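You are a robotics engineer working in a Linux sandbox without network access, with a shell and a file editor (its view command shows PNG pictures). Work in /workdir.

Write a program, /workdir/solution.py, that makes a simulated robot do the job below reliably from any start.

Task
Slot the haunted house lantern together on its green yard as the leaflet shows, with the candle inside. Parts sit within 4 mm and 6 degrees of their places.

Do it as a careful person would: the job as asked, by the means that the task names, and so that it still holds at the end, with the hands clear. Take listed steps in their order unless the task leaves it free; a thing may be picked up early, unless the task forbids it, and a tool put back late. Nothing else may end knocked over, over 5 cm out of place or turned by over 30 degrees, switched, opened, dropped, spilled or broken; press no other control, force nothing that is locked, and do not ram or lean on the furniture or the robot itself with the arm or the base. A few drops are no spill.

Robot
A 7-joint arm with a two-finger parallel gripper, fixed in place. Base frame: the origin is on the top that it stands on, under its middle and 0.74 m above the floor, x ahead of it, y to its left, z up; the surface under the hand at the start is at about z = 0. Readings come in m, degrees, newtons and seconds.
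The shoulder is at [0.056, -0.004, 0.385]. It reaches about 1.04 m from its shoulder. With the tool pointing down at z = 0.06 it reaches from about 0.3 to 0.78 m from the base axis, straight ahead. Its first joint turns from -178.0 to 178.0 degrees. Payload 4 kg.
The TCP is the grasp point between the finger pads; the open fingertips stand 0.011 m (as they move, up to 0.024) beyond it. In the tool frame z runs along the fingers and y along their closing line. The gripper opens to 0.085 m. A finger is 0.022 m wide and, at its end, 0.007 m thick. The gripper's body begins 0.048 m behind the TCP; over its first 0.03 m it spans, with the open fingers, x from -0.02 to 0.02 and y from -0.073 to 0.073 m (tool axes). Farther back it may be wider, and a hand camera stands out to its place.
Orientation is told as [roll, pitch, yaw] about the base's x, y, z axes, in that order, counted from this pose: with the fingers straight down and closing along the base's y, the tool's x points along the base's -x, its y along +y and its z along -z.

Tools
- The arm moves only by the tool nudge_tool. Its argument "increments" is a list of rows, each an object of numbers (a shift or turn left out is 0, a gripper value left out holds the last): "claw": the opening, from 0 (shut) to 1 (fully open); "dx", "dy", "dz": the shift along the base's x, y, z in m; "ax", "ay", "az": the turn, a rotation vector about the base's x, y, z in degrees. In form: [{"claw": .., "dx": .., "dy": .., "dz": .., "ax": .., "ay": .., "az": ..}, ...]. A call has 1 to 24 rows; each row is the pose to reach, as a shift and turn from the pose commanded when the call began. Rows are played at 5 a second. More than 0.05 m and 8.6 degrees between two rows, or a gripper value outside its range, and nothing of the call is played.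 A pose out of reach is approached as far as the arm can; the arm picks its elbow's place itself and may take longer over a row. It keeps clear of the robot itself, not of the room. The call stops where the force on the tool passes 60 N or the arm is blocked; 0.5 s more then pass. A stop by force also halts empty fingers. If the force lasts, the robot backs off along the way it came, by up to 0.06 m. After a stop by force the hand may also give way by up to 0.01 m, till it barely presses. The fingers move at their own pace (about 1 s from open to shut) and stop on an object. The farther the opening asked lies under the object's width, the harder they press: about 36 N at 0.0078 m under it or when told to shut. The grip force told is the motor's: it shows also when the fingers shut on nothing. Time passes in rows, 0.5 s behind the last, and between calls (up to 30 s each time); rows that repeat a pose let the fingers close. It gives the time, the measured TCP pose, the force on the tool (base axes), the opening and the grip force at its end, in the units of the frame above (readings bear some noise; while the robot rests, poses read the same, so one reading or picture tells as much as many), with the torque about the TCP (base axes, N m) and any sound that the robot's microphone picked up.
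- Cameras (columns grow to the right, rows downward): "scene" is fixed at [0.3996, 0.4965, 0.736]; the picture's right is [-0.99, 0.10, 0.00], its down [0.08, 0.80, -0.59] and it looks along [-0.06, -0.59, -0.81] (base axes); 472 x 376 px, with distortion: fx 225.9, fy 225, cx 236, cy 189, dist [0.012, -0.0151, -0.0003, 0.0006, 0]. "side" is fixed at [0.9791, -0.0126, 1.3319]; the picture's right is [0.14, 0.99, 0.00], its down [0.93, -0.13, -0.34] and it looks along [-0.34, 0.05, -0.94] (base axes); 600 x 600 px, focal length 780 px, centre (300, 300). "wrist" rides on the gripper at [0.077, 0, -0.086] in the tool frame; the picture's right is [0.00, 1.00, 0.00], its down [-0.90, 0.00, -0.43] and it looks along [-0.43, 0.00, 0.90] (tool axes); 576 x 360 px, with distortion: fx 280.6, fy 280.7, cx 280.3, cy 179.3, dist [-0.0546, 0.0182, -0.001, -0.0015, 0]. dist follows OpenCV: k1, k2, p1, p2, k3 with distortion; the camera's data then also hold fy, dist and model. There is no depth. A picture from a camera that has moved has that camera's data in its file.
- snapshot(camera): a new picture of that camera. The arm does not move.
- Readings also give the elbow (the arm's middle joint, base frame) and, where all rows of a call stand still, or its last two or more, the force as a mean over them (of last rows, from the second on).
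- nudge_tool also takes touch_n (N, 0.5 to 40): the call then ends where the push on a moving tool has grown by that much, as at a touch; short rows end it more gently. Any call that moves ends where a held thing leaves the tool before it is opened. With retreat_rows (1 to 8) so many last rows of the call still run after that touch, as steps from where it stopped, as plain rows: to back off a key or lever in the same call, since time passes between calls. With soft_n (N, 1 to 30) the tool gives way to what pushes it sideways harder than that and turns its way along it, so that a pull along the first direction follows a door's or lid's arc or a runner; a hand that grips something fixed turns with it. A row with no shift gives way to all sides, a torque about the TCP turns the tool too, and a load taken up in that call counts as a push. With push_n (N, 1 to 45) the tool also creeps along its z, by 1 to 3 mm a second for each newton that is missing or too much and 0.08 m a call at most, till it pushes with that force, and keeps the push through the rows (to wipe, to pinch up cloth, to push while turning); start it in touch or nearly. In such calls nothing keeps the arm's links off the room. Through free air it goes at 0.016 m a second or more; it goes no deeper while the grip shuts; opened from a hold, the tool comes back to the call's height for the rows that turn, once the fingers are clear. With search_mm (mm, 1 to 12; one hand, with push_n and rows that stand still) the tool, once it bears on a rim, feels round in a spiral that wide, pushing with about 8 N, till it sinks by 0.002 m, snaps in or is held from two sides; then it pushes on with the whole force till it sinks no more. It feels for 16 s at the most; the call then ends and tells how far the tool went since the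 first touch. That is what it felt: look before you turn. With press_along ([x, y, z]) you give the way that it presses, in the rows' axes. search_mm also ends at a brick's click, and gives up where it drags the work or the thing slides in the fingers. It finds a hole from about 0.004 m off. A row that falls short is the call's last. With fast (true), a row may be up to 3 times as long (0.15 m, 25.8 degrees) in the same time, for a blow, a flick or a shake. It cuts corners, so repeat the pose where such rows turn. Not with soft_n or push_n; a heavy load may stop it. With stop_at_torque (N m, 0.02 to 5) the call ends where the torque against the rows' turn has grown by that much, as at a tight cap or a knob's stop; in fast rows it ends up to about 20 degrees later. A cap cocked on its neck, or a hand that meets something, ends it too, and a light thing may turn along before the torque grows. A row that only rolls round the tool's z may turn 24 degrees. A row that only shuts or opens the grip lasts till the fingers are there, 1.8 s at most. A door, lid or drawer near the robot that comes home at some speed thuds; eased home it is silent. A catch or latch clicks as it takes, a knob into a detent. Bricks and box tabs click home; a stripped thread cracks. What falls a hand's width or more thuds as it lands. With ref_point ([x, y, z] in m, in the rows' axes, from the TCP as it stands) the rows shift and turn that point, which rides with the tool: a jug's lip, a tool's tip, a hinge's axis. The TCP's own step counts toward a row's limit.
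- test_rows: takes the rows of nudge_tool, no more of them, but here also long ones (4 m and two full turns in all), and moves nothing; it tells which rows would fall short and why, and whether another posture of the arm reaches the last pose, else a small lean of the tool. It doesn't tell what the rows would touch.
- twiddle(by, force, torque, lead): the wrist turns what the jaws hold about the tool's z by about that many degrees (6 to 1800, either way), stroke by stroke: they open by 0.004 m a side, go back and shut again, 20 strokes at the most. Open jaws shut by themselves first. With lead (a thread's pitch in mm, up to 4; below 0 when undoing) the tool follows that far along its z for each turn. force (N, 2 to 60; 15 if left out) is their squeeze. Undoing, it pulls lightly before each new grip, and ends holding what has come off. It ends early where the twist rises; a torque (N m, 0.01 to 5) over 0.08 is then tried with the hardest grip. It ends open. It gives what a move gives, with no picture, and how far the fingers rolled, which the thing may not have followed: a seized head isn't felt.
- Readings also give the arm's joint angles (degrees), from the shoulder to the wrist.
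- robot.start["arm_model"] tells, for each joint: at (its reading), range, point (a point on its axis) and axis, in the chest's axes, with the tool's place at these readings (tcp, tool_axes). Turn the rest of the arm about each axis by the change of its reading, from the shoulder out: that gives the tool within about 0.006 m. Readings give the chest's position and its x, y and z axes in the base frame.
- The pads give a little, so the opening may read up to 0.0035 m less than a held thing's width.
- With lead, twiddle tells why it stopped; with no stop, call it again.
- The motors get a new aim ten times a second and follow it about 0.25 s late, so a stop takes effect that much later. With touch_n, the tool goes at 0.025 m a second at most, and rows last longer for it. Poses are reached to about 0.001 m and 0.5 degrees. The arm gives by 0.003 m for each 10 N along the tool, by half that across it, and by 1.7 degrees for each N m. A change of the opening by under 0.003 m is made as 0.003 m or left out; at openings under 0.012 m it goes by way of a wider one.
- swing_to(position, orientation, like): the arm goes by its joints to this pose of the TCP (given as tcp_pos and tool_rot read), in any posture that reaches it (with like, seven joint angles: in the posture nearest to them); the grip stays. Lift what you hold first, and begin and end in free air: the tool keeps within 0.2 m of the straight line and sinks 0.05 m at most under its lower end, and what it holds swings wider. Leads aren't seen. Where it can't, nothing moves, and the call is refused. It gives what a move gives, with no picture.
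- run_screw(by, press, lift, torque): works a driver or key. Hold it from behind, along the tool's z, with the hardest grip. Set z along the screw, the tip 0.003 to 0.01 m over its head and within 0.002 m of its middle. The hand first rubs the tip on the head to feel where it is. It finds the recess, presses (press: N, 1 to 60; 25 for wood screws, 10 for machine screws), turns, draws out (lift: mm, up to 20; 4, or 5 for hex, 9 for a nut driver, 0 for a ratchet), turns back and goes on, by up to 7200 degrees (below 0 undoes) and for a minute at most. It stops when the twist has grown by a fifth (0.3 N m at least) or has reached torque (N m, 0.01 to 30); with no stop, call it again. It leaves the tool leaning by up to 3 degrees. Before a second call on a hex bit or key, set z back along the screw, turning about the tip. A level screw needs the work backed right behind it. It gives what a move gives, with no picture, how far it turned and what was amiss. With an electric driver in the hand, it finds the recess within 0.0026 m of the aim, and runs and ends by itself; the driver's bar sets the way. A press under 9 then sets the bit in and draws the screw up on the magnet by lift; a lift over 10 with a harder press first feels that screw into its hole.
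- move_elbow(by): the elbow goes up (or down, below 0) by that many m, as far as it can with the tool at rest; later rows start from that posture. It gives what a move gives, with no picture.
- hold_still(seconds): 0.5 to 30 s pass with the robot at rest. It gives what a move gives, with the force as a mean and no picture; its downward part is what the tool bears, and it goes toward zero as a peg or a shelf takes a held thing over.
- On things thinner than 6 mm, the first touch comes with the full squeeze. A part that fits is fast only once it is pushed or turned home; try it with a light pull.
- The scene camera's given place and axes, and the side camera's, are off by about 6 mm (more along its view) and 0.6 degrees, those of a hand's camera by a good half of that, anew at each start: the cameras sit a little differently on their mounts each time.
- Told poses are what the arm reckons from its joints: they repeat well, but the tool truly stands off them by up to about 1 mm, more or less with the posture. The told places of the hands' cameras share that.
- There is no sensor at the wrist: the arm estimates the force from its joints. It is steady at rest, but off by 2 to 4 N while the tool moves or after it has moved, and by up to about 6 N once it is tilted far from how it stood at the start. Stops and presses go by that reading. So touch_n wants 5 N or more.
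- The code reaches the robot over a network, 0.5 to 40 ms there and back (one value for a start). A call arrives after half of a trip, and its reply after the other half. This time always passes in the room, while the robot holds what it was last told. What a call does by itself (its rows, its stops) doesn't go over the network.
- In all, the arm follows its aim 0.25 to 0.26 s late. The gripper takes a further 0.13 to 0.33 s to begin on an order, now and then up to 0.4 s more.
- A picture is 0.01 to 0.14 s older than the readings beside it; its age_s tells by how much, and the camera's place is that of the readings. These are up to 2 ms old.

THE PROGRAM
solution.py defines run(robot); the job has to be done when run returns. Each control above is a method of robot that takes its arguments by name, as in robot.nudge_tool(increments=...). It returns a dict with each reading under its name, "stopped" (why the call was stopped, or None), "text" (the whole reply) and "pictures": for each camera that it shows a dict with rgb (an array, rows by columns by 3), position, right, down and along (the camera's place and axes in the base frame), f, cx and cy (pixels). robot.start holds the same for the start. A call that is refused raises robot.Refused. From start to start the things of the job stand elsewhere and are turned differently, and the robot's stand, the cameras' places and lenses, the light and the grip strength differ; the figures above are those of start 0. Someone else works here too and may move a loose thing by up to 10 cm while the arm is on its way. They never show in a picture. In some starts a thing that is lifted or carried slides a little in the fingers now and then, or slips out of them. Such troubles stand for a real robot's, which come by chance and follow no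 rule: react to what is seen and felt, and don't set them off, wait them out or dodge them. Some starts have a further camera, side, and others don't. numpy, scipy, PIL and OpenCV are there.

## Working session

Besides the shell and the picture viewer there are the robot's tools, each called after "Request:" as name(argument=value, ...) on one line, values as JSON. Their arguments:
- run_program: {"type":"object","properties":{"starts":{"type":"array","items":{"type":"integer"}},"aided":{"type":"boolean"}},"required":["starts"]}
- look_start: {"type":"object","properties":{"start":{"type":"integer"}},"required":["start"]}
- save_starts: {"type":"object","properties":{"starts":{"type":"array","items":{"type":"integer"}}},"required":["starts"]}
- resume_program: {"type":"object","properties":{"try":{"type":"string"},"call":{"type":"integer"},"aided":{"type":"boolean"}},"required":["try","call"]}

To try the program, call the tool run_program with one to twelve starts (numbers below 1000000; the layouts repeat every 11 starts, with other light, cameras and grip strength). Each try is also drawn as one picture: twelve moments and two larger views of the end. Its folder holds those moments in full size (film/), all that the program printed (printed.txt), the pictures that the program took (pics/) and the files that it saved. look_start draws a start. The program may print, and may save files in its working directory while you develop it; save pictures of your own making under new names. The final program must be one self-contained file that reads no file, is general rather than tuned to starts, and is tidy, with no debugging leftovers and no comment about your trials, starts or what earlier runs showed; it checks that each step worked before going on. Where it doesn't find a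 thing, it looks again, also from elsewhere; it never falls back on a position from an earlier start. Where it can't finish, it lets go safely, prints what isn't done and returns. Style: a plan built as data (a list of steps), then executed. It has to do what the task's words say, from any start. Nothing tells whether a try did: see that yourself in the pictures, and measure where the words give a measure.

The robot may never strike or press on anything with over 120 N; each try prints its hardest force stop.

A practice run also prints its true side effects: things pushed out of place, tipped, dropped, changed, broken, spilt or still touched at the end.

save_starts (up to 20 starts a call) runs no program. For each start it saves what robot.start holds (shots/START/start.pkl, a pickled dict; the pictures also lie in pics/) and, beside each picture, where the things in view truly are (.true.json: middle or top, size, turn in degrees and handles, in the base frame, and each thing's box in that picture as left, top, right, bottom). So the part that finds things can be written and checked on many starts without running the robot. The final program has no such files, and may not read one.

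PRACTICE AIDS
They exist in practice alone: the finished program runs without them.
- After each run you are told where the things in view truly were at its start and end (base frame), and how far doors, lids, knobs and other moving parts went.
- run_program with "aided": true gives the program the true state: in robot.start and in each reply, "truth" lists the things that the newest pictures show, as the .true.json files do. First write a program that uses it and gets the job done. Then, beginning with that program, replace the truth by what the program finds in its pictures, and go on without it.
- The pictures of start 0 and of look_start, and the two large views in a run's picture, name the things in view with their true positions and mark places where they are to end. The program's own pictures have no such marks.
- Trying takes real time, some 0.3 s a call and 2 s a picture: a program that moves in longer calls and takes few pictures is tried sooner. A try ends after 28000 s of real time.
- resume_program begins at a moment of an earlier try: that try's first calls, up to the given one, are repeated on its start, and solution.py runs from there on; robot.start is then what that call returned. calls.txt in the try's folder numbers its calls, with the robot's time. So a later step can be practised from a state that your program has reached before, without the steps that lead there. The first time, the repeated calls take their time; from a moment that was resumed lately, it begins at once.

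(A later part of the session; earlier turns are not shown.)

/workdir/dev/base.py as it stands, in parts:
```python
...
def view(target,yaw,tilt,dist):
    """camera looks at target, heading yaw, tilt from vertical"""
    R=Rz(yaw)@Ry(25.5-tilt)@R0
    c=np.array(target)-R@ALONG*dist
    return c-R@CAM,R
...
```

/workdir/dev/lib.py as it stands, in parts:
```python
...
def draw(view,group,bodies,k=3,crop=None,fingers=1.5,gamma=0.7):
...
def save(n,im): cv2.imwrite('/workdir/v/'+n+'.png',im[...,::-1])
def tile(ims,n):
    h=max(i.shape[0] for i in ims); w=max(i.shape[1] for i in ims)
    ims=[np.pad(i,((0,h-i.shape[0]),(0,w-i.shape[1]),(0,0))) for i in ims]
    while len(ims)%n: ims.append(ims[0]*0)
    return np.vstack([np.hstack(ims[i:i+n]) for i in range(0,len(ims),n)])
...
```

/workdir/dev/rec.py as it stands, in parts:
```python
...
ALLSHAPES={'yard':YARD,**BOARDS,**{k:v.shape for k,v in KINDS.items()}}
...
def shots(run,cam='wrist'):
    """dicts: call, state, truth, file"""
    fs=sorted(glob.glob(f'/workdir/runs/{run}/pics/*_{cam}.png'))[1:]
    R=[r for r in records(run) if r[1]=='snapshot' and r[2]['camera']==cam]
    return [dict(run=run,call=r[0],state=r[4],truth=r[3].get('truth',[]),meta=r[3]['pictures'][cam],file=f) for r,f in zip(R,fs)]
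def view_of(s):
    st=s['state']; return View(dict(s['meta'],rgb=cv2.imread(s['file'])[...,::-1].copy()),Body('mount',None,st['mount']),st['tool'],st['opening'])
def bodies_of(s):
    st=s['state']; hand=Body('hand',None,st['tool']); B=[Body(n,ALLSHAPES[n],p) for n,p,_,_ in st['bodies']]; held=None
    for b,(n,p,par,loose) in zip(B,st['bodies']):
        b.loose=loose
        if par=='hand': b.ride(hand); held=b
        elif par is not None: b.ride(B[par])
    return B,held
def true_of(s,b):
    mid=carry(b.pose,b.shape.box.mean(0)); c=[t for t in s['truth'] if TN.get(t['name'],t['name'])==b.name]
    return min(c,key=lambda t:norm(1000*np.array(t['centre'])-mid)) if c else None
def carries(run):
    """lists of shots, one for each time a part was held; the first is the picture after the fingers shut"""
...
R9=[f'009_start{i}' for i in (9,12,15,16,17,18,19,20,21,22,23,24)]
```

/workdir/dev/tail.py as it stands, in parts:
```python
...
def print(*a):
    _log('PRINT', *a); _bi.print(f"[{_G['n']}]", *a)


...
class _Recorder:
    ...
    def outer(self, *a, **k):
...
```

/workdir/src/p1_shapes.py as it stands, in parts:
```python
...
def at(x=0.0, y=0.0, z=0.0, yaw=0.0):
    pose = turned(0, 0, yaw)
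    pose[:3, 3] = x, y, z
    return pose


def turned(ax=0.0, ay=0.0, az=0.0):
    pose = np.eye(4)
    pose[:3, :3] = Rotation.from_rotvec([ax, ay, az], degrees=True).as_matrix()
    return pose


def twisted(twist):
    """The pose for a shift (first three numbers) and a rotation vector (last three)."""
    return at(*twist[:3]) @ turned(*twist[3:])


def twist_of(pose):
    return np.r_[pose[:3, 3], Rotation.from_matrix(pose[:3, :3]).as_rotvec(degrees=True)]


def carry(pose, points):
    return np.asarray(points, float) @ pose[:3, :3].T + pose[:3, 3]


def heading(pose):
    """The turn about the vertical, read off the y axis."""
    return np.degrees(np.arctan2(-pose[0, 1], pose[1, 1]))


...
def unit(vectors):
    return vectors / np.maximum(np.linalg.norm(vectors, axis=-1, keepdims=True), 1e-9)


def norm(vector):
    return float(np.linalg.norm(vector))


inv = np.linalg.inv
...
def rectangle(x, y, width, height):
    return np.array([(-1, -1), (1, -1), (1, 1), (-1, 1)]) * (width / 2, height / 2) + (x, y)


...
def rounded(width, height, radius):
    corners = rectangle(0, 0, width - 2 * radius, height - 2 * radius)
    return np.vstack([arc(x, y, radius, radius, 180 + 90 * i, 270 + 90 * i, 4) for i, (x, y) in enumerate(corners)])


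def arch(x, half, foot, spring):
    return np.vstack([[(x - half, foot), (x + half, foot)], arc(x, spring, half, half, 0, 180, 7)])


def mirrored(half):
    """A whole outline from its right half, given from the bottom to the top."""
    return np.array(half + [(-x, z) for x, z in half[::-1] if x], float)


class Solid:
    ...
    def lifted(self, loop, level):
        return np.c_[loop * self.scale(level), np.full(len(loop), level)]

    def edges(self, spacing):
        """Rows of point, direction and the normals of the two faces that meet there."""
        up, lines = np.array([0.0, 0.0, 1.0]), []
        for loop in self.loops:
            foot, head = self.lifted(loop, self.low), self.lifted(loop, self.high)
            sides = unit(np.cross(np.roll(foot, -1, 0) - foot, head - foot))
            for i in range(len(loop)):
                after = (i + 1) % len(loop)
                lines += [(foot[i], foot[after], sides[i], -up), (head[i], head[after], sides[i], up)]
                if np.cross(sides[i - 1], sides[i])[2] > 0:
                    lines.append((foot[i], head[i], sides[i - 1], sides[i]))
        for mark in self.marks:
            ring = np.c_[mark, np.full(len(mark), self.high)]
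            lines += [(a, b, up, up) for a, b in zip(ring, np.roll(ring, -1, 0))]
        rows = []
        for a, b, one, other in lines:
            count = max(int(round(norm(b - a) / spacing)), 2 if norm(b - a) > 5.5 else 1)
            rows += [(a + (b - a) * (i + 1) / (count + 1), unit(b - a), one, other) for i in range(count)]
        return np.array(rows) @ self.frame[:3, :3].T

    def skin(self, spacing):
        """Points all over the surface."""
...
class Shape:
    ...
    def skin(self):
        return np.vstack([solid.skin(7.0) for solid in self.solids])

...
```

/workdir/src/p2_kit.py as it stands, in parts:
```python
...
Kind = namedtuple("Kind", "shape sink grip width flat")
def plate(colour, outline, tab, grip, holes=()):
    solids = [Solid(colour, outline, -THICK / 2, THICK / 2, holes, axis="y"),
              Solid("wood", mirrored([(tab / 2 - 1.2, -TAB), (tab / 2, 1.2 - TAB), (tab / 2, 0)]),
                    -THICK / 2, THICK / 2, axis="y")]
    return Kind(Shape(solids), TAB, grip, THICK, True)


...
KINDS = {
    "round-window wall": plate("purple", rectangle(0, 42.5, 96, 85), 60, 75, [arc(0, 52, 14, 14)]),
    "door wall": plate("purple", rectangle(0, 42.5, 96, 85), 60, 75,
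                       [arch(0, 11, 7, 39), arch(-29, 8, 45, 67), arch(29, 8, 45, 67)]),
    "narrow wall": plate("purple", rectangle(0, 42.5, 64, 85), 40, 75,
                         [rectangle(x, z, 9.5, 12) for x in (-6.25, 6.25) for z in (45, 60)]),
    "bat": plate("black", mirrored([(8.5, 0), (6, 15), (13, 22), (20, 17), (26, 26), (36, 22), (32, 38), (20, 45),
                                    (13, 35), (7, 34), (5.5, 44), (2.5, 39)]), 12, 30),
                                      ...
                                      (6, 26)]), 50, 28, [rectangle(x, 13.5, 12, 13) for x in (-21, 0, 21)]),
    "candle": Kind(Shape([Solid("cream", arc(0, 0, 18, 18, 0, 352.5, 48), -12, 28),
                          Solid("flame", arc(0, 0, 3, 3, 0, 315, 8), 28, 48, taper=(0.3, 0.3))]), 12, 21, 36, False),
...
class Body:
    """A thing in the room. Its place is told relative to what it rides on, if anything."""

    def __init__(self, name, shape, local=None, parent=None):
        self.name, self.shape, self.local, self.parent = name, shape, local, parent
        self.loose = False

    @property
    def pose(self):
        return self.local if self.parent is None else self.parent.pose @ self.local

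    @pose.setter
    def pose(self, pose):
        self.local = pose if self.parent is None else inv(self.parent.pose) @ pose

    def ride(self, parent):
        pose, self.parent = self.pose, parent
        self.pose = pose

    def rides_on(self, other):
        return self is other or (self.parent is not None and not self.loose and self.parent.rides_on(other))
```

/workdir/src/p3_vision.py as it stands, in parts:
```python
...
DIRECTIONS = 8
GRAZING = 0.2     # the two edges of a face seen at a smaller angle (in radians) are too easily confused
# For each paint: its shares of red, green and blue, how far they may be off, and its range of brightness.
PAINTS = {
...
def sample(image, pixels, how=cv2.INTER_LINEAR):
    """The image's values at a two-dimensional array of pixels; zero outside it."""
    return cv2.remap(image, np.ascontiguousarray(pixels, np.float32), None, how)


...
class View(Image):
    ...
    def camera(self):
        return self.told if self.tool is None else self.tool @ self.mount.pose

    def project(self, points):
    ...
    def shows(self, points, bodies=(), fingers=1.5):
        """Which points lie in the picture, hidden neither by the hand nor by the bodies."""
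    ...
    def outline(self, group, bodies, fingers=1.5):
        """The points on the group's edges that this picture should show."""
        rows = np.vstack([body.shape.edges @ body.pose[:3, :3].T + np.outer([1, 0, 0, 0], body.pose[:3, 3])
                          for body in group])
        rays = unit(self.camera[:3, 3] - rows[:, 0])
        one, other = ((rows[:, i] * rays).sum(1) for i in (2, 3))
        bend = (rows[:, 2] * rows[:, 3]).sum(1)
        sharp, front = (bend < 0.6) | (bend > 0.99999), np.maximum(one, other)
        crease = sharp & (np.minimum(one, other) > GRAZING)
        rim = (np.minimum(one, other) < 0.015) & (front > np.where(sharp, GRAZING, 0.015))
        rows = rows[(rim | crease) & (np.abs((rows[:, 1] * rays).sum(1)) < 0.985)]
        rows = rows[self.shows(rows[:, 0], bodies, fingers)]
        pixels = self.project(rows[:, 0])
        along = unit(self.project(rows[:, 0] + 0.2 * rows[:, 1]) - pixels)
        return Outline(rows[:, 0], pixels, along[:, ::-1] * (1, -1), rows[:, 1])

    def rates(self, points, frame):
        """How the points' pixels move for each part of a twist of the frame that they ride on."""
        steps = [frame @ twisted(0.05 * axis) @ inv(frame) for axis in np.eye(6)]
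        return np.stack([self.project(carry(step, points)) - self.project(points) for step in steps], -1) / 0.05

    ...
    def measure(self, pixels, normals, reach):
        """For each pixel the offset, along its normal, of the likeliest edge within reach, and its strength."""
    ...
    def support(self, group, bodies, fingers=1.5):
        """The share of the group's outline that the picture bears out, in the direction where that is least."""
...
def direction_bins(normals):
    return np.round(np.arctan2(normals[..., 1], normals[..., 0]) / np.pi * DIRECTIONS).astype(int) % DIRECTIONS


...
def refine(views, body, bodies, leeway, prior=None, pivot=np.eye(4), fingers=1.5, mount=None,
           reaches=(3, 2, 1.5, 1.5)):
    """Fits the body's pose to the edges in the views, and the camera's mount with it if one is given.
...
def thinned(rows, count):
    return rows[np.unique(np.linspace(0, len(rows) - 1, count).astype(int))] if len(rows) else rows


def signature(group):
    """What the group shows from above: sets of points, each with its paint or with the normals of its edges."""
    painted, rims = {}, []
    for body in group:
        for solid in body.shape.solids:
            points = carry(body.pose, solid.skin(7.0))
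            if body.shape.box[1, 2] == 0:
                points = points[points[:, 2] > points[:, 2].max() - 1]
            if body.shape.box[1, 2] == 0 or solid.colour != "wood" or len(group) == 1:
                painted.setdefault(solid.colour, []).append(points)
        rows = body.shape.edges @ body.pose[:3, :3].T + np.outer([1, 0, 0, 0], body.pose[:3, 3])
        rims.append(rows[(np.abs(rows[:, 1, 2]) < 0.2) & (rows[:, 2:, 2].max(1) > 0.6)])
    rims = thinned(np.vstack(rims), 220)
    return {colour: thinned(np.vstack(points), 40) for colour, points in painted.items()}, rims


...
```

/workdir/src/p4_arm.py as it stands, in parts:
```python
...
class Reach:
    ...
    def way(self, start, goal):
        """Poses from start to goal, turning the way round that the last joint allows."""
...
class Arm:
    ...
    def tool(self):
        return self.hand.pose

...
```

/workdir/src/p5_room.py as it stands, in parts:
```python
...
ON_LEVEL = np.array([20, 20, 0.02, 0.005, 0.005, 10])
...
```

View /workdir/v/a.png

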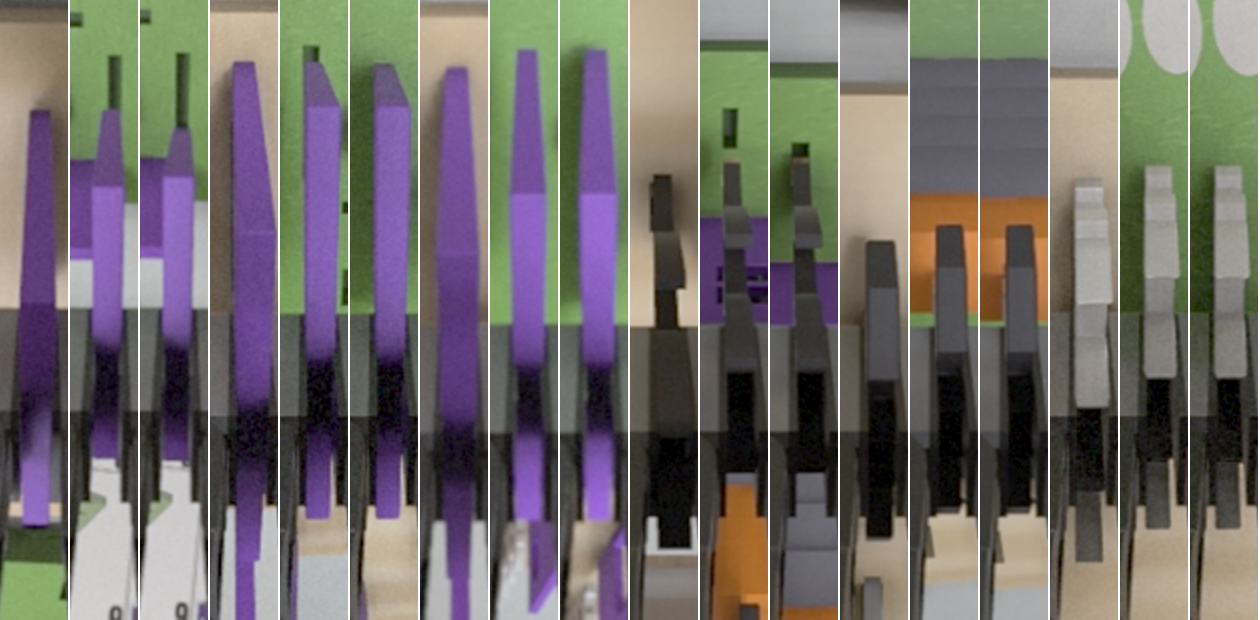

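```bash
cd /workdir; cat > dev/t14.py <<'E'
exec(open('/workdir/dev/rec.py').read())
# rectified face-on pictures of plates, averaged over the best views
def face(name,K=6,n=14):
    C=[]
    for run in R9:
        for s in shots(run):
            st=s['state']; cam=st['tool']@st['mount']
            if s['call']<20: continue
            for i,(nm,p,par,loose) in enumerate(st['bodies']):
                if nm!=name or par=='hand' or par is None: continue
                mid=carry(p,ALLSHAPES[nm].box.mean(0)); r=cam[:3,3]-mid; d=norm(r); f=abs(r@p[:3,1])/d; l=carry(inv(cam),mid)
                if l[2]>0 and abs(l[0]/l[2])<0.8 and -0.5<l[1]/l[2]<0.3: C.append((f/d,s,i))
    C.sort(key=lambda c:-c[0]); out=[]
    for q,s,i in C[:60]:
        v=view_of(s); B,h=bodies_of(s); b=B[i]
        if v.shows(carry(b.pose,b.shape.skin[b.shape.skin[:,2]>1]),[x for x in B if x is not b]).mean()<0.95: continue
        refine([v],b.parent,B,ON_LEVEL*0.05) if b.parent.parent is None else None
        side=np.sign(carry(inv(b.pose),v.camera[:3,3])[1]); w=b.shape.box[1,0]+8; H=b.shape.box[1,2]+6
        xs=np.arange(-w,w,1/K); zs=np.arange(H,-4,-1/K)
        P=carry(b.pose,np.stack(np.broadcast_arrays(xs,side*3.0,zs[:,None]),-1))
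        im=np.clip((np.maximum(sample(v.rgb,v.project(P),cv2.INTER_CUBIC),0)/200)**0.6*255,0,255).astype(np.uint8).copy()
        for l in b.shape.solids[0].loops: cv2.polylines(im,[np.round(np.c_[(l[:,0]+w)*K,(H-l[:,1])*K]).astype(np.int32)],True,(255,0,0),1)
        out.append(im)
        if len(out)>=n: break
    return out
if __name__=='__main__':
    a=face('tree',5,4); b=face('bat',4,4); c=face('fence',4,2)+face('gravestone',4,3)
    save('a',tile([np.hstack(a)],1)); save('b',tile([np.hstack(b),tile(c[:2],2),np.hstack(c[2:])],1))
E
python3 dev/t14.py
```

```text
(no output)
```

View /workdir/v/a.png

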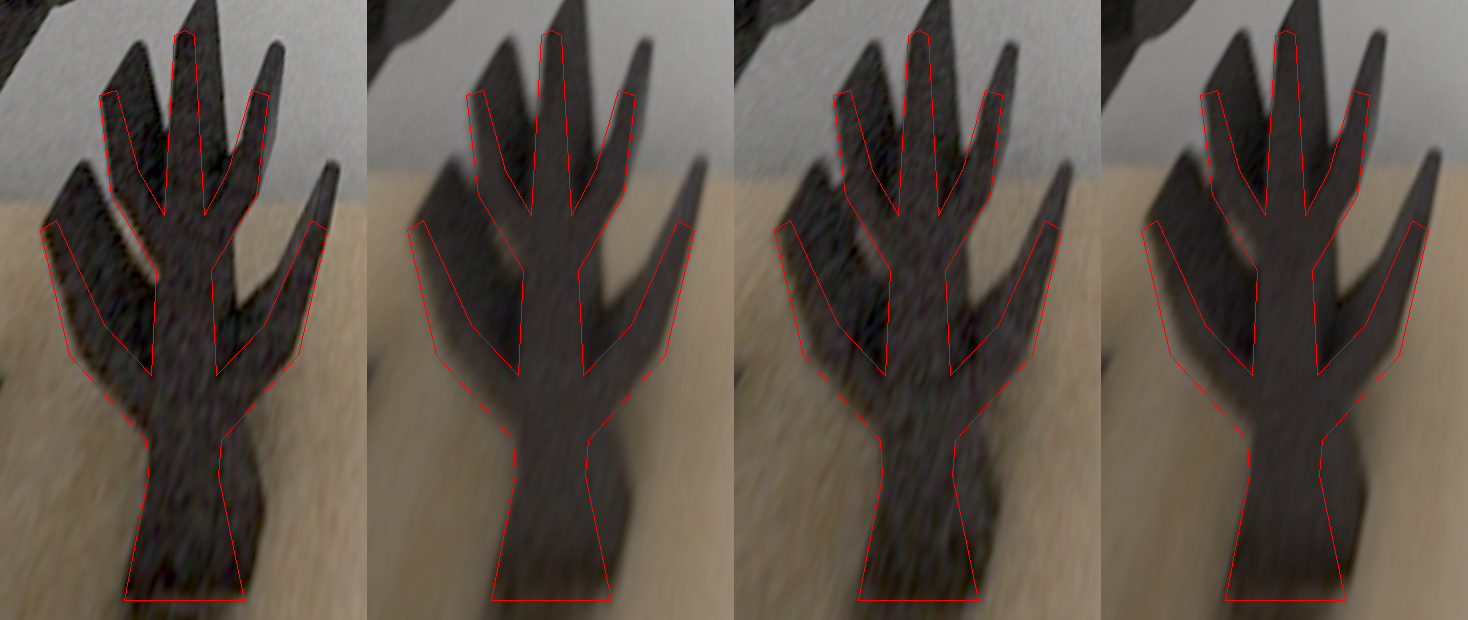

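View /workdir/v/b.png

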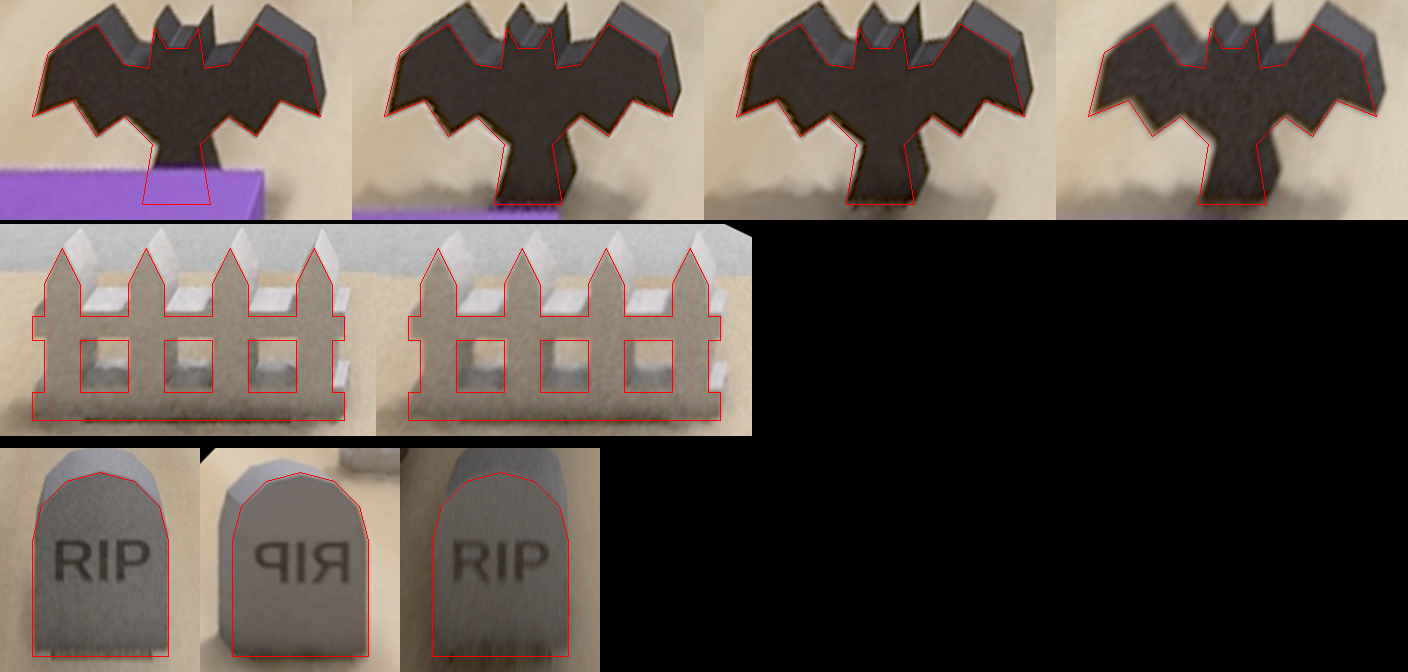

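```bash
cd /workdir; cat > dev/t15.py <<'E'
exec(open('/workdir/dev/rec.py').read())
HALF={'bat':[(8.5, 0), (6, 15), (13, 22), (20, 17), (26, 26), (36, 22), (32, 38), (20, 45),(13, 35), (7, 34), (5.5, 44), (2.5, 39)],
'tree':[(12, 0), (7, 25), (7.5, 32), (23, 49), (28.7, 74), (25.5, 76), (16, 55), (6.5, 45),(5.5, 66), (14.5, 81), (17, 101), (13.5, 102), (9, 86), (4, 77), (2, 113)],
'gravestone':[(17,0),(17,29),(14.7,37.5),(8.5,43.7),(0,46)],
'fence':[(39, 0), (39, 7), (36, 7), (36, 20), (39, 20), (39, 26), (36, 26), (36, 34),(31.5, 43), (27, 34), (27, 26), (15, 26), (15, 34), (10.5, 43), (6, 34),(6, 26)]}
TABS={'bat':12,'tree':18,'gravestone':24,'fence':50}
def collect(name):
    C=[]
    for run in R9:
        S=shots(run)
        for s in S:
            st=s['state']; cam=st['tool']@st['mount']
            if s['call']<20: continue
            for i,(nm,p,par,loose) in enumerate(st['bodies']):
                if nm!=name or par is None or par=='hand': continue
                l=carry(inv(cam),carry(p,ALLSHAPES[nm].box.mean(0)))
                if 0<l[2] and norm(l)<240 and abs(l[0]/l[2])<0.8 and -0.5<l[1]/l[2]<0.4: C.append((s,i))
    out=[]
    for k in np.random.RandomState(0).permutation(len(C))[:45]:
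        s,i=C[k]; out.append((view_of(s),bodies_of(s)[0],i))
    return out
for name in HALF:
    H=np.array(HALF[name],float); H0=H.copy(); V=collect(name)
    holes=[h[::-1] for h in KINDS[name].shape.solids[0].loops[1:]]
    for it,reach in enumerate((3,2.5,2,1.5)):
        shape=plate('black',mirrored([tuple(p) for p in H]),TABS[name],0,holes).shape; A=[];O=[];W=[];bk=[]
        full=np.vstack([H,H[-1]*(-1,1)])
        for v,B,i in V:
            b=B[i]; b.shape=shape; refine([v],b,B,(1,1,0.3,0.3,0.1,0.5),reaches=(2.5,1.5))
            L=v.outline([b],B)
            if len(L.points)<20: continue
            bk.append(v.support([b],B))
            o,w=v.measure(L.pixels,L.normals,reach); r=np.einsum('ni,nik->nk',L.normals,v.rates(L.points,b.pose)); q=carry(inv(b.pose),L.points)
            for p,rr,oo,ww in zip(q,r,o,w):
                x=np.array([abs(p[0]),p[2]]); d=full[1:]-full[:-1]; t=np.clip(((x-full[:-1])*d).sum(1)/np.maximum((d*d).sum(1),1e-9),0,1)
                e=np.linalg.norm(full[:-1]+t[:,None]*d-x,axis=1); j=e.argmin()
                if e[j]>0.05: continue
                row=np.zeros((len(H),2)); g=np.array([rr[0]*np.sign(p[0]),rr[2]]); row[j]+=(1-t[j])*g; row[min(j+1,len(H)-1)]+=t[j]*g*((1,1) if j+1<len(H) else (-1,1))
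                A.append(row.ravel());O.append(oo);W.append(ww)
        A,O,W=map(np.array,(A,O,W)); x=np.zeros(H.size); k=np.ones_like(H)*2; k[0,1]=1e5; k[H0[:,0]==0,0]=1e5; k=k.ravel()
        for _ in range(5):
            w=W/(1+((O-A@x)/0.6)**2); x=np.linalg.solve((A.T*w)@A+np.diag(k),A.T@(w*O)-k*(H-H0).ravel())
        H+=x.reshape(-1,2); H[H0[:,0]==0,0]=0; H[0,1]=0
        print(name,it,len(O),'back %.2f'%np.mean(bk))
    print([tuple(float(c) for c in p) for p in H.round(1)])
E
time python3 dev/t15.py
```

```text
bat 0 3983 back 0.70
bat 1 4083 back 0.72
bat 2 4026 back 0.73
bat 3 4028 back 0.72
[(8.6, 0.0), (4.5, 14.9), (13.1, 22.1), (20.1, 17.2), (26.3, 26.3), (35.8, 21.8), (32.6, 36.7), (20.0, 45.1), (13.4, 35.1), (6.4, 34.2), (5.8, 44.9), (2.4, 39.2)]
tree 0 7702 back 0.61
tree 1 7599 back 0.70
tree 2 7581 back 0.70
tree 3 7578 back 0.70
[(12.9, 0.0), (7.2, 24.6), (7.5, 31.8), (21.7, 49.1), (29.0, 74.7), (26.0, 76.4), (15.9, 53.7), (6.5, 43.8), (5.2, 65.7), (14.7, 81.1), (17.0, 101.5), (13.6, 102.0), (9.8, 85.3), (4.5, 76.5), (1.8, 113.3)]
gravestone 0 2685 back 0.87
gravestone 1 2571 back 0.86
gravestone 2 2566 back 0.86
gravestone 3 2569 back 0.85
[(16.7, 0.0), (16.8, 29.1), (14.6, 38.0), (8.5, 43.8), (0.0, 46.1)]
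fence 0 6144 back 0.77
fence 1 6084 back 0.85
fence 2 6077 back 0.85
fence 3 6078 back 0.85
[(38.8, 0.0), (39.1, 8.1), (36.0, 8.5), (35.9, 21.0), (38.9, 20.2), (39.0, 27.0), (35.8, 26.9), (35.7, 34.0), (31.5, 42.9), (27.2, 34.2), (27.5, 27.1), (14.6, 27.1), (14.7, 34.1), (10.5, 43.0), (6.3, 34.3), (6.4, 27.2)]
real	0m57.462s
user	0m57.870s
sys	0m0.996s
```

```bash
cd /workdir; python3 - <<'E'
s=open('src/p2_kit.py').read()
a=s.index('    "bat": plate('); b=s.index('    "candle": Kind(')
s=s[:a]+'''    "bat": plate("black", mirrored([(8.6, 0), (4.5, 15), (13, 22), (20, 17), (26.3, 26.3), (36, 22), (32.6, 36.7),
                                    (20, 45), (13.4, 35), (6.4, 34.2), (5.8, 45), (2.4, 39.2)]), 12, 30),
    "tree": plate("black", mirrored([(13, 0), (7.2, 24.6), (7.5, 32), (21.7, 49), (29, 74.7), (26, 76.4), (16, 53.7),
                                     (6.5, 44), (5.2, 65.7), (14.7, 81), (17, 101.5), (13.6, 102), (9.8, 85.3),
                                     (4.5, 76.5), (1.8, 113.5)]), 18, 85),
    "gravestone": plate("grey", arch(0, 17, 0, 29), 24, 30),
    "fence": plate("white", mirrored([(39, 0), (39, 8), (36, 8), (36, 21), (39, 21), (39, 27), (36, 27), (36, 34),
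                                      (31.5, 43), (27, 34), (27, 27), (15, 27), (15, 34), (10.5, 43), (6, 34),
                                      (6, 27)]), 50, 28, [rectangle(x, 14.5, 12, 13) for x in (-21, 0, 21)]),
'''+s[b:]
open('src/p2_kit.py','w').write(s)
E
cat > dev/t16.py <<'E'
exec(open('/workdir/dev/rec.py').read())
ims=[]
for n,name,k in ((21,'narrow wall',0),(23,'round-window wall',0),(9,'door wall',0),(15,'tree',0),(9,'tree',0),(15,'bat',0),(23,'fence',0),(9,'gravestone',0),(9,'gravestone',1)):
    c=[c for c in carries(f'009_start{n}') if bodies_of(c[0])[1].name==name][k]
    s=c[0]; v=view_of(s); B,h=bodies_of(s)
    refine([v],h,B,(1.5,0.5,0.3,0.3,0.3,0.3),pivot=inv(h.local),fingers=0.3)
    im=draw(v,[h],B,k=3,fingers=0.3,gamma=0.55); im0=draw(v,[h],B,k=3,fingers=99,gamma=0.55)
    x=int(v.project(carry(v.tool,[(0,0,20)]))[0,0]); ims+=[im0[180:1080,3*x-35:3*x+35],im[180:1080,3*x-35:3*x+35]]
save('a',tile(ims,18))
E
python3 dev/t16.py
```

```text
(no output)
```

View /workdir/v/a.png

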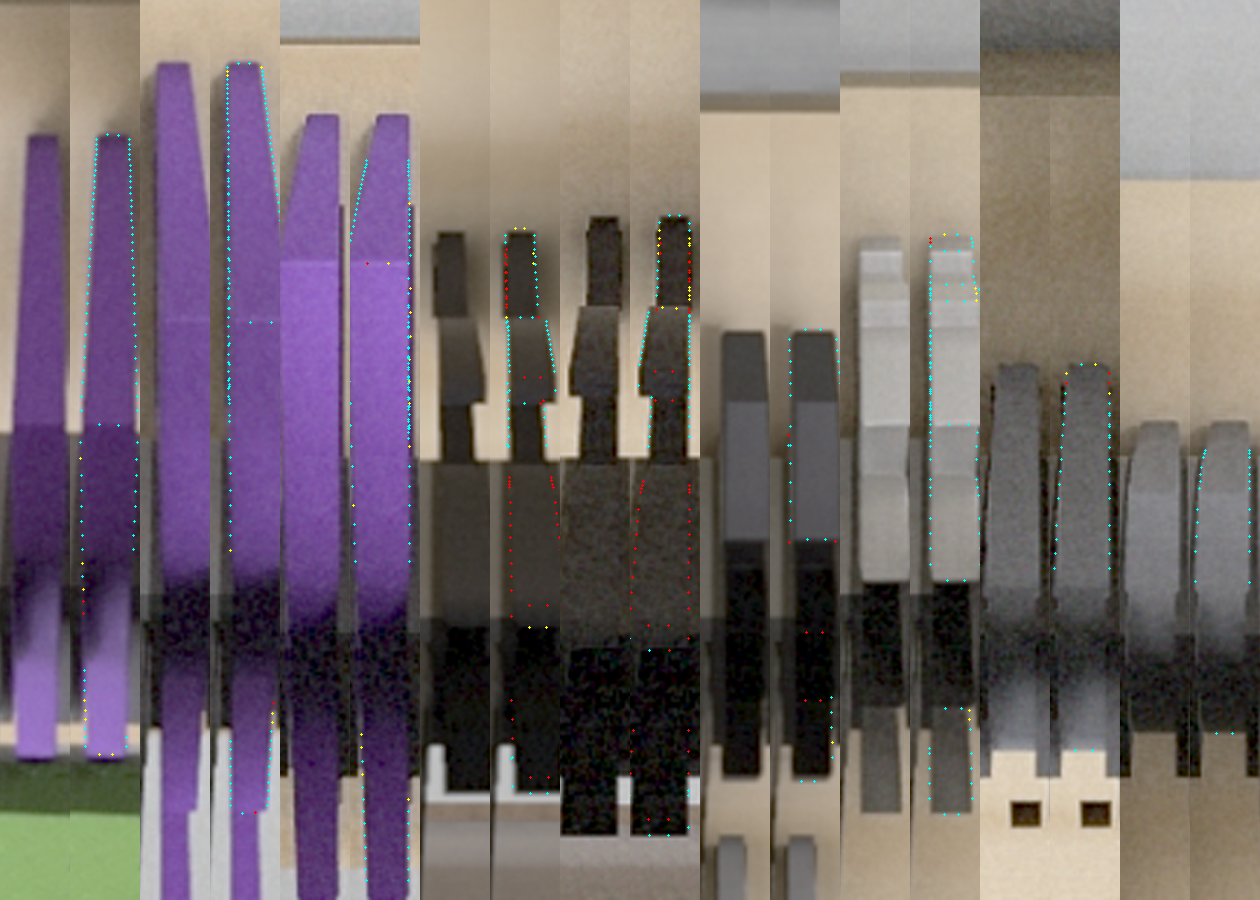

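```bash
cd /workdir; python3 - <<'E'
s=open('src/p1_shapes.py').read()
a=s.index('    def edges(self, spacing):'); b=s.index('        rows = []\n        for a, b, one, other in lines')
s=s[:a]+'''    def edges(self, spacing):
        """Rows of point, direction and the normals of the two faces that meet there, each as long as its face."""
        up, lines = np.array([0, 0, np.ptp(self.loops[0], axis=0).min()]), []
        for loop in self.loops:
            foot, head = self.lifted(loop, self.low), self.lifted(loop, self.high)
            runs, rises = np.roll(foot, -1, 0) - foot, head - foot
            for i, side in enumerate(np.cross(runs, rises)):
                after = (i + 1) % len(loop)
                lines += [(ring[i], ring[after], side / norm(runs[i]), cap) for ring, cap in ((foot, -up), (head, up))]
                if np.cross(runs[i - 1], runs[i])[2] > 0:
                    lines.append((foot[i], head[i], np.cross(runs[i - 1], unit(rises[i])), side / norm(rises[i])))
        for mark in self.marks:
            ring = np.c_[mark, np.full(len(mark), self.high)]
            lines += [(a, b, up, up) for a, b in zip(ring, np.roll(ring, -1, 0))]
'''+s[b:]
s=s.replace("180 + 90 * i, 270 + 90 * i, 4)","180 + 90 * i, 270 + 90 * i, 5)")
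open('src/p1_shapes.py','w').write(s)

s=open('src/p2_kit.py').read()
s=s.replace('''    def ride(self, parent):''','''    @property
    def edges(self):
        return self.shape.edges @ self.pose[:3, :3].T + np.outer([1, 0, 0, 0], self.pose[:3, 3])

    def ride(self, parent):''')
open('src/p2_kit.py','w').write(s)

s=open('src/p3_vision.py').read()
a=s.index('        rows = np.vstack([body.shape.edges @'); b=s.index('        rows = rows[self.shows(')
s=s[:a]+'''        rows = np.vstack([body.edges for body in group])
        rays, normals = self.camera[:3, 3] - rows[:, 0], unit(rows[:, 2:])
        facing = np.einsum("nfi,ni->nf", normals, unit(rays))
        breadth = np.einsum("nfi,ni->nf", rows[:, 2:], rays) * self.focal[0] / (rays ** 2).sum(1, keepdims=True)
        plain = (facing > 0.2) | (breadth > 4)     # the two edges of a narrower face are too easily confused
        bend = (normals[:, 0] * normals[:, 1]).sum(1)
        distinct = np.where((bend < 0.9) | (bend > 0.99999), plain.any(1) & (plain | (breadth < 0.8)).all(1),
                            facing.prod(1) < 0)
        rows = rows[distinct & (np.abs((rows[:, 1] * unit(rays)).sum(1)) < 0.995)]
'''+s[b:]
s=s.replace("GRAZING = 0.2     # the two edges of a face seen at a smaller angle (in radians) are too easily confused\n","")
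s=s.replace('''        rows = body.shape.edges @ body.pose[:3, :3].T + np.outer([1, 0, 0, 0], body.pose[:3, 3])
        rims.append(rows[(np.abs(rows[:, 1, 2]) < 0.2) & (rows[:, 2:, 2].max(1) > 0.6)])''','''        rows = body.edges
        rims.append(rows[(np.abs(rows[:, 1, 2]) < 0.2) & (unit(rows[:, 2:])[..., 2].max(1) > 0.6)])''')
open('src/p3_vision.py','w').write(s)
E
cat > dev/hf.py <<'E'
exec(open('/workdir/dev/rec.py').read())
def poses_of(twists):
    poses = np.tile(np.eye(4), (len(twists), 1, 1))
    poses[:, :3, :3], poses[:, :3, 3] = Rotation.from_rotvec(twists[:, 3:], degrees=True).as_matrix(), twists[:, :3]
    return poses
def rarity(line):
    """Weights that let a few short edges count as much as the long ones that run another way."""
    return 1 / np.sqrt(((line.normals @ line.normals.T) ** 8).sum(1))
def agreement(view, body, bodies, fingers):
    line = view.outline([body], bodies, fingers)
    if not len(line.points): return -99
    offsets, strength = view.measure(line.pixels, line.normals, 1.5)
    across = np.abs(line.lines @ view.tool[:3, 1]) > 0.9
    fit = strength * np.exp(-(offsets / 0.8) ** 2)
    return (fit[across] - P['b']).sum() / 2 + (P['w'] * (fit[~across].mean()) if (~across).any() else 0)
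P=dict(b=0.25,w=3.0,K=14)
def fit_held(view, part, bodies, spans=(9, 18, 16)):
    frame, prior = view.tool @ at(z=10), part.pose
    pivot = inv(prior) @ frame
    line = view.outline([part], bodies, 0.3)
    across = np.abs(line.lines @ view.tool[:3, 1]) > 0.9
    pick = np.r_[thinned(np.flatnonzero(across), 30), thinned(np.flatnonzero(~across), 30)]
    weights = np.where(across[pick], 0.5, P['w'] / 30)
    grid = np.array(list(itertools.product(np.arange(-spans[0], spans[0] + .1, 1), [0], np.arange(-8, spans[1] + .1, 1), [0], np.arange(-spans[2], spans[2] + .1, 1), [0])), float)
    moves = frame @ poses_of(grid) @ inv(frame)
    spots = view.project(np.einsum("gij,nj->gni", moves[:, :3, :3], line.points[pick]) + moves[:, None, :3, 3])
    spots = np.clip(np.round(spots).astype(int), 0, view.size - 1)
    maps = np.array([cv2.GaussianBlur(cv2.dilate(m, np.ones((2, 2), np.uint8)) * 0 + m, (0, 0), 0.8) for m in view.edge_maps])
    cost = lambda t: ((t[..., [0, 2, 4]] / (5, 16, 10)) ** 2).sum(-1) * 0.3
    scores = maps[direction_bins(line.normals[pick]), spots[..., 1], spots[..., 0]] @ weights - cost(grid)
    starts = [np.zeros(6)]
    for _ in range(P['K']):
        starts.append(grid[scores.argmax()])
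        scores[np.linalg.norm(grid - starts[-1], axis=1) < 3] = -9
    fits = []
    for i, twist in enumerate(starts):
        part.pose = frame @ twisted(twist) @ inv(frame) @ prior
        refine([view], part, bodies, (2, 0.2, 2, 0.1, 2, 0.1) if i else (0.2, 0.2, 0.2, 0.1, 0.1, 0.1), pivot=pivot, fingers=0.3, reaches=(2.5, 1.5))
        t = twist_of(inv(frame) @ part.pose @ pivot)
        fits.append((agreement(view, part, bodies, 0.3) - cost(t) - (0.4 if i else 0), t, part.pose))
    best = max(fits, key=lambda f: f[0]); part.pose = best[2]
    return best, fits
def evaluate(runs,only=None,verbose=False):
    rows=[]
    for run in runs:
        for c in carries(run):
            B,h=bodies_of(c[0])
            if only and h.name not in only: continue
            v=view_of(c[0]); refine([v],h,B,(1.5,0.5,0.3,0.3,0.3,0.3),pivot=inv(h.local),fingers=0.3); loc=h.local; t0=true_of(c[0],h)
            if t0 and t0['tilt']>3: continue
            for i,s in enumerate(c[1:5]):
                B,h=bodies_of(s); t=true_of(s,h); h.local=loc; v=view_of(s); T=v.tool; fx=unit(T[:3,0]*(1,1,0))
                if not t or s['state']['opening']<3: continue
                err=lambda: (lambda e: np.array([e@fx,e[2],t['tilt']-np.degrees(np.arccos(min(h.pose[2,2],1)))]))(1000*np.array(t['centre'])-carry(h.pose,h.shape.box.mean(0)))
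                e0=err(); best,fits=fit_held(v,h,B); e1=err(); loc=h.local
                rows.append((run,s['call'],h.name,e0,e1,best[1][[0,2,4]],best[0],fits[0][0]))
                if abs(e1[0])>1.8 or abs(e1[1])>2.5 or abs(e1[2])>2 or np.abs(e0).max()>2.5 or verbose: print(run[4:],s['call'],h.name,'before',e0.round(1),'after',e1.round(1),'twist',best[1][[0,2,4]].round(1),'%.1f vs %.1f'%(best[0],fits[0][0]),'BAD' if abs(e1[0])>1.8 or abs(e1[1])>2.5 or abs(e1[2])>2 else '')
    return rows
if __name__=='__main__':
    r=evaluate([f'009_start{i}' for i in sys.argv[1:]]); print(len(r))
E
(time python3 dev/hf.py 15 17 21 12 > /tmp/a.txt 2>&1) 2>&1 | grep real & python3 dev/hf.py 19 23 > /tmp/b.txt 2>&1; wait; cat /tmp/a.txt /tmp/b.txt
```

```text
real	2m8.186s
start15 41 candle before [ 1.4 -0.8 -2.3] after [ 1.4 -0.8 -2.3] twist [-0.  0. -0.] 6.1 vs 6.1 BAD
start15 125 roof before [ 0.   0.8 -0.3] after [-3.9 -5.4 -6.7] twist [ 6.9 -6.1 -6.5] 21.8 vs 20.3 BAD
start15 127 roof before [-3.9 -4.9 -6.3] after [-3.9 -4.9 -6.3] twist [ 0.  0. -0.] 24.0 vs 24.0 BAD
start15 141 bat before [-0.7 -7.1 -0.1] after [ 1.2  2.8 -2.6] twist [-1.4  9.9 -2.7] 3.4 vs 0.3 BAD
start15 165 tree before [ -2.2 -14.1   1.7] after [ 0.7 -0.2  1.2] twist [-0.1 14.1 -0.7] 3.9 vs -0.6 
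start15 173 tree before [-1.3  1.1  2.5] after [ 0.7  1.1 -0.3] twist [ 0.2  0.1 -2.8] 4.3 vs 1.2 
start17 55 round-window wall before [-1.3 -4.5  2.9] after [-0.5 -0.3 -0.1] twist [ 1.6  4.  -3.1] 4.5 vs 1.9 
start17 64 round-window wall before [-1.8 -0.   3.6] after [-0.1 -0.5  0.1] twist [ 0.5 -0.5 -3.6] 4.5 vs 1.6 
start17 68 round-window wall before [-2.5 -0.1  4.1] after [-0.7 -0.7  0. ] twist [ 0.7 -0.5 -4. ] 4.5 vs 1.2 
start17 186 roof before [-0.1 -3.   0.8] after [-0.5  0.2  0.5] twist [ 0.8  3.1 -0.7] 22.9 vs 9.2 
start17 188 roof before [-1.2  0.6  3.4] after [-0.1  0.1 -0.1] twist [ 0.6 -0.5 -3.5] 19.2 vs -2.8 
start21 43 candle before [ 0.8 -0.6 -0.2] after [ 1.4 -0.7 -2.4] twist [-0.5 -0.1  2.5] 5.7 vs 3.7 BAD
start21 45 candle before [ 1.3 -1.3 -2.7] after [ 1.3 -1.4 -2.7] twist [-0. -0. -0.] 5.9 vs 5.9 BAD
start21 78 narrow wall before [ -0.5 -15.1  10.6] after [-0.3  0.1  0.1] twist [  8.9  14.3 -11. ] 2.4 vs 1.6 
start21 82 narrow wall before [-4.  -0.2  4.8] after [-0.3 -0.1 -0.3] twist [ 0.8  0.2 -5.1] 4.0 vs 1.5 
start21 86 narrow wall before [-4.9  0.6  7.7] after [-4.7  2.4  6. ] twist [ 1.5  1.6 -1.7] 3.6 vs 2.3 BAD
start21 90 narrow wall before [-9.3  3.8 12.1] after [-7.4  7.9 11.1] twist [-0.2  4.3 -1.1] 3.5 vs 1.7 BAD
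start12 90 narrow wall before [-0.2  0.3 -0.3] after [ 0.1  3.1 -0.7] twist [-1.1  2.7  0.4] 3.6 vs 3.6 BAD
start12 93 narrow wall before [-0.1  2.9 -0.7] after [-0.7 -1.  -0.1] twist [ 1.6 -3.7 -0.6] 4.4 vs 3.9 
start12 107 door wall before [ 0.5 -2.7  0.6] after [0.8 1.4 0.4] twist [-0.1  4.1 -0.3] 3.7 vs 2.5 
start12 169 tree before [ 0.9  0.  -0.3] after [-0.6 -2.1 -3.1] twist [ 0.8 -2.   3.2] 4.7 vs 3.8 BAD
start12 172 tree before [-1.8 -1.9 -3.1] after [-1.9 -1.9 -3.1] twist [ 0.  0. -0.] 5.0 vs 5.0 BAD
66
start19 39 candle before [ 1.2 -1.1 -0.5] after [ 1.7 -1.4 -2.5] twist [-0.3 -0.3  2.9] 5.8 vs 4.0 BAD
start19 41 candle before [ 1.8 -1.6 -2.9] after [ 1.8 -1.6 -2.9] twist [-0. -0. -0.] 6.0 vs 6.0 BAD
start19 55 round-window wall before [  2.  -14.5  -0.3] after [ 1.4  0.1 -0.4] twist [ 3.6 14.2 -0.7] 3.5 vs 1.1 
start19 128 roof before [ 1.3 -0.1 -0.4] after [-2.2 -5.4 -5.8] twist [ 6.1 -5.2 -5.9] 18.8 vs 17.3 BAD
start19 130 roof before [-2.1 -5.2 -5.8] after [-2.3 -5.7 -6.1] twist [ 0.3 -0.5 -0.3] 20.8 vs 20.0 BAD
start19 183 gravestone before [-1.2 -4.8  0.1] after [-1.7 -1.1  0. ] twist [ 1.4  3.6 -1.9] 2.9 vs 0.8 
start19 204 gravestone before [ 1.5 -2.7  0.8] after [ 1.1 -0.4  0.4] twist [-0.6  2.2  0.7] 3.5 vs 1.0 
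start19 207 gravestone before [ 0.8 -3.9  1.4] after [1.2 0.1 0. ] twist [-2.   3.6  1.4] 3.4 vs 1.9 
start19 244 fence before [ 1.3 -8.7 -0.1] after [-1.9 -2.7 -1.7] twist [3.  6.  1.8] 4.7 vs 0.8 BAD
start19 246 fence before [-2.5 -2.5 -1.7] after [-2.5 -2.5 -1.7] twist [-0. -0.  0.] 5.0 vs 5.0 BAD
start23 57 round-window wall before [  2.  -13.4  10.7] after [4.8 0.4 7.9] twist [ 1.5 13.8 -3.1] 2.7 vs 1.4 BAD
start23 59 round-window wall before [4.  1.1 7.9] after [4.1 1.1 7.9] twist [-0.  0. -0.] 3.2 vs 3.2 BAD
start23 66 round-window wall before [4.6 1.4 9. ] after [5.2 1.7 9. ] twist [-0.5  0.4  0.1] 3.1 vs 3.1 BAD
start23 70 round-window wall before [4.7 1.5 8.2] after [4.7 1.5 8.3] twist [ 0.  -0.1  0. ] 3.2 vs 3.2 BAD
start23 197 tree before [-0.7 -0.4 -0.3] after [-1.   1.6 -3.9] twist [-2.2  0.9  3.7] 3.9 vs 2.9 BAD
start23 200 tree before [-0.9  1.1 -3.9] after [-0.9  1.1 -3.9] twist [-0. -0. -0.] 4.5 vs 4.5 BAD
start23 252 fence before [-0.2 -8.4 -0.1] after [-0.6 -1.5 -0.8] twist [ 0.6  6.9 -0.8] 4.1 vs 1.6 
50
```

```bash
cd /workdir; cat > dev/t17.py <<'E'
exec(open('/workdir/dev/hf.py').read().split("if __name__")[0])
def true_pose(s,h,sign):
    t=true_of(s,h); T=s['state']['tool']; mid=h.shape.box.mean(0)
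    up=at(*h.pose[:3,3],heading(h.pose))@turned(0,sign*t['tilt'],0); e=1000*np.array(t['centre'])-carry(up,mid); e-=T[:3,1]*(e@T[:3,1])
    return at(*e)@up
if __name__=='__main__':
  ims=[]
  for n,call in ((23,57),(15,141),(12,169),(23,197),(19,244),(12,90)):
    c=[c for c in carries(f'009_start{n}') if any(s['call']==call for s in c)][0]; s=[s for s in c if s['call']==call][0]
    B,h=bodies_of(c[0]); refine([view_of(c[0])],h,B,(1.5,0.5,0.3,0.3,0.3,0.3),pivot=inv(h.local),fingers=0.3); loc=h.local
    B,h=bodies_of(s); h.local=loc; v=view_of(s); x=int(v.project(carry(v.tool,[(0,0,20)]))[0,0]); cut=lambda im: im[120:960,3*x-35:3*x+35]
    ims.append(cut(draw(v,[h],B,k=3,fingers=99,gamma=0.55))); p0=h.pose
    best,_=fit_held(v,h,B); ims.append(cut(draw(v,[h],B,k=3,fingers=0.3,gamma=0.55))); out=[]
    for sign in (1,-1):
        h.pose=p0; h.pose=true_pose(s,h,sign); refine([v],h,B,(0.7,0.2,0.7,0.1,0.5,0.1),pivot=inv(h.local),fingers=0.3,reaches=(4,2.5,1.5)); out.append((agreement(v,h,B,0.3),h.pose))
    sc,h.pose=max(out,key=lambda o:o[0]); ims.append(cut(draw(v,[h],B,k=3,fingers=0.3,gamma=0.55)))
    F=v.tool@at(z=10); print(n,call,h.name,'best %.1f'%best[0],best[1],'true %.1f'%sc,twist_of(inv(F)@h.pose@inv(p0)@F))
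  save('a',tile(ims,18))
E
python3 dev/t17.py
```

```text
23 57 round-window wall best 2.7 [ 1.49  0.02 13.78 -0.05 -3.07 -0.06] true 4.7 [ 10.66  -0.08  11.64  -0.22 -11.28   0.14]
15 141 bat best 3.4 [-1.41  0.25  9.91 -0.04 -2.69  0.  ] true 3.2 [ 0.06  0.11  7.51 -0.03 -0.47 -0.02]
12 169 tree best 4.7 [ 0.84  0.   -1.99 -0.02  3.23 -0.02] true 3.7 [-0.02  0.18  0.29  0.3  -0.59  0.1 ]
23 197 tree best 3.9 [-2.23 -0.03  0.87  0.05  3.65 -0.01] true 2.9 [-0.3  -0.    0.35  0.17 -0.06  0.07]
19 244 fence best 4.7 [ 3.   -0.03  5.98  0.    1.77  0.02] true 2.3 [ 1.79 -0.03  7.19  0.02  0.66  0.03]
12 90 narrow wall best 3.6 [-1.09 -0.05  2.73 -0.07  0.4  -0.01] true 3.5 [-0.07 -0.02 -0.24 -0.2  -0.42 -0.05]
```

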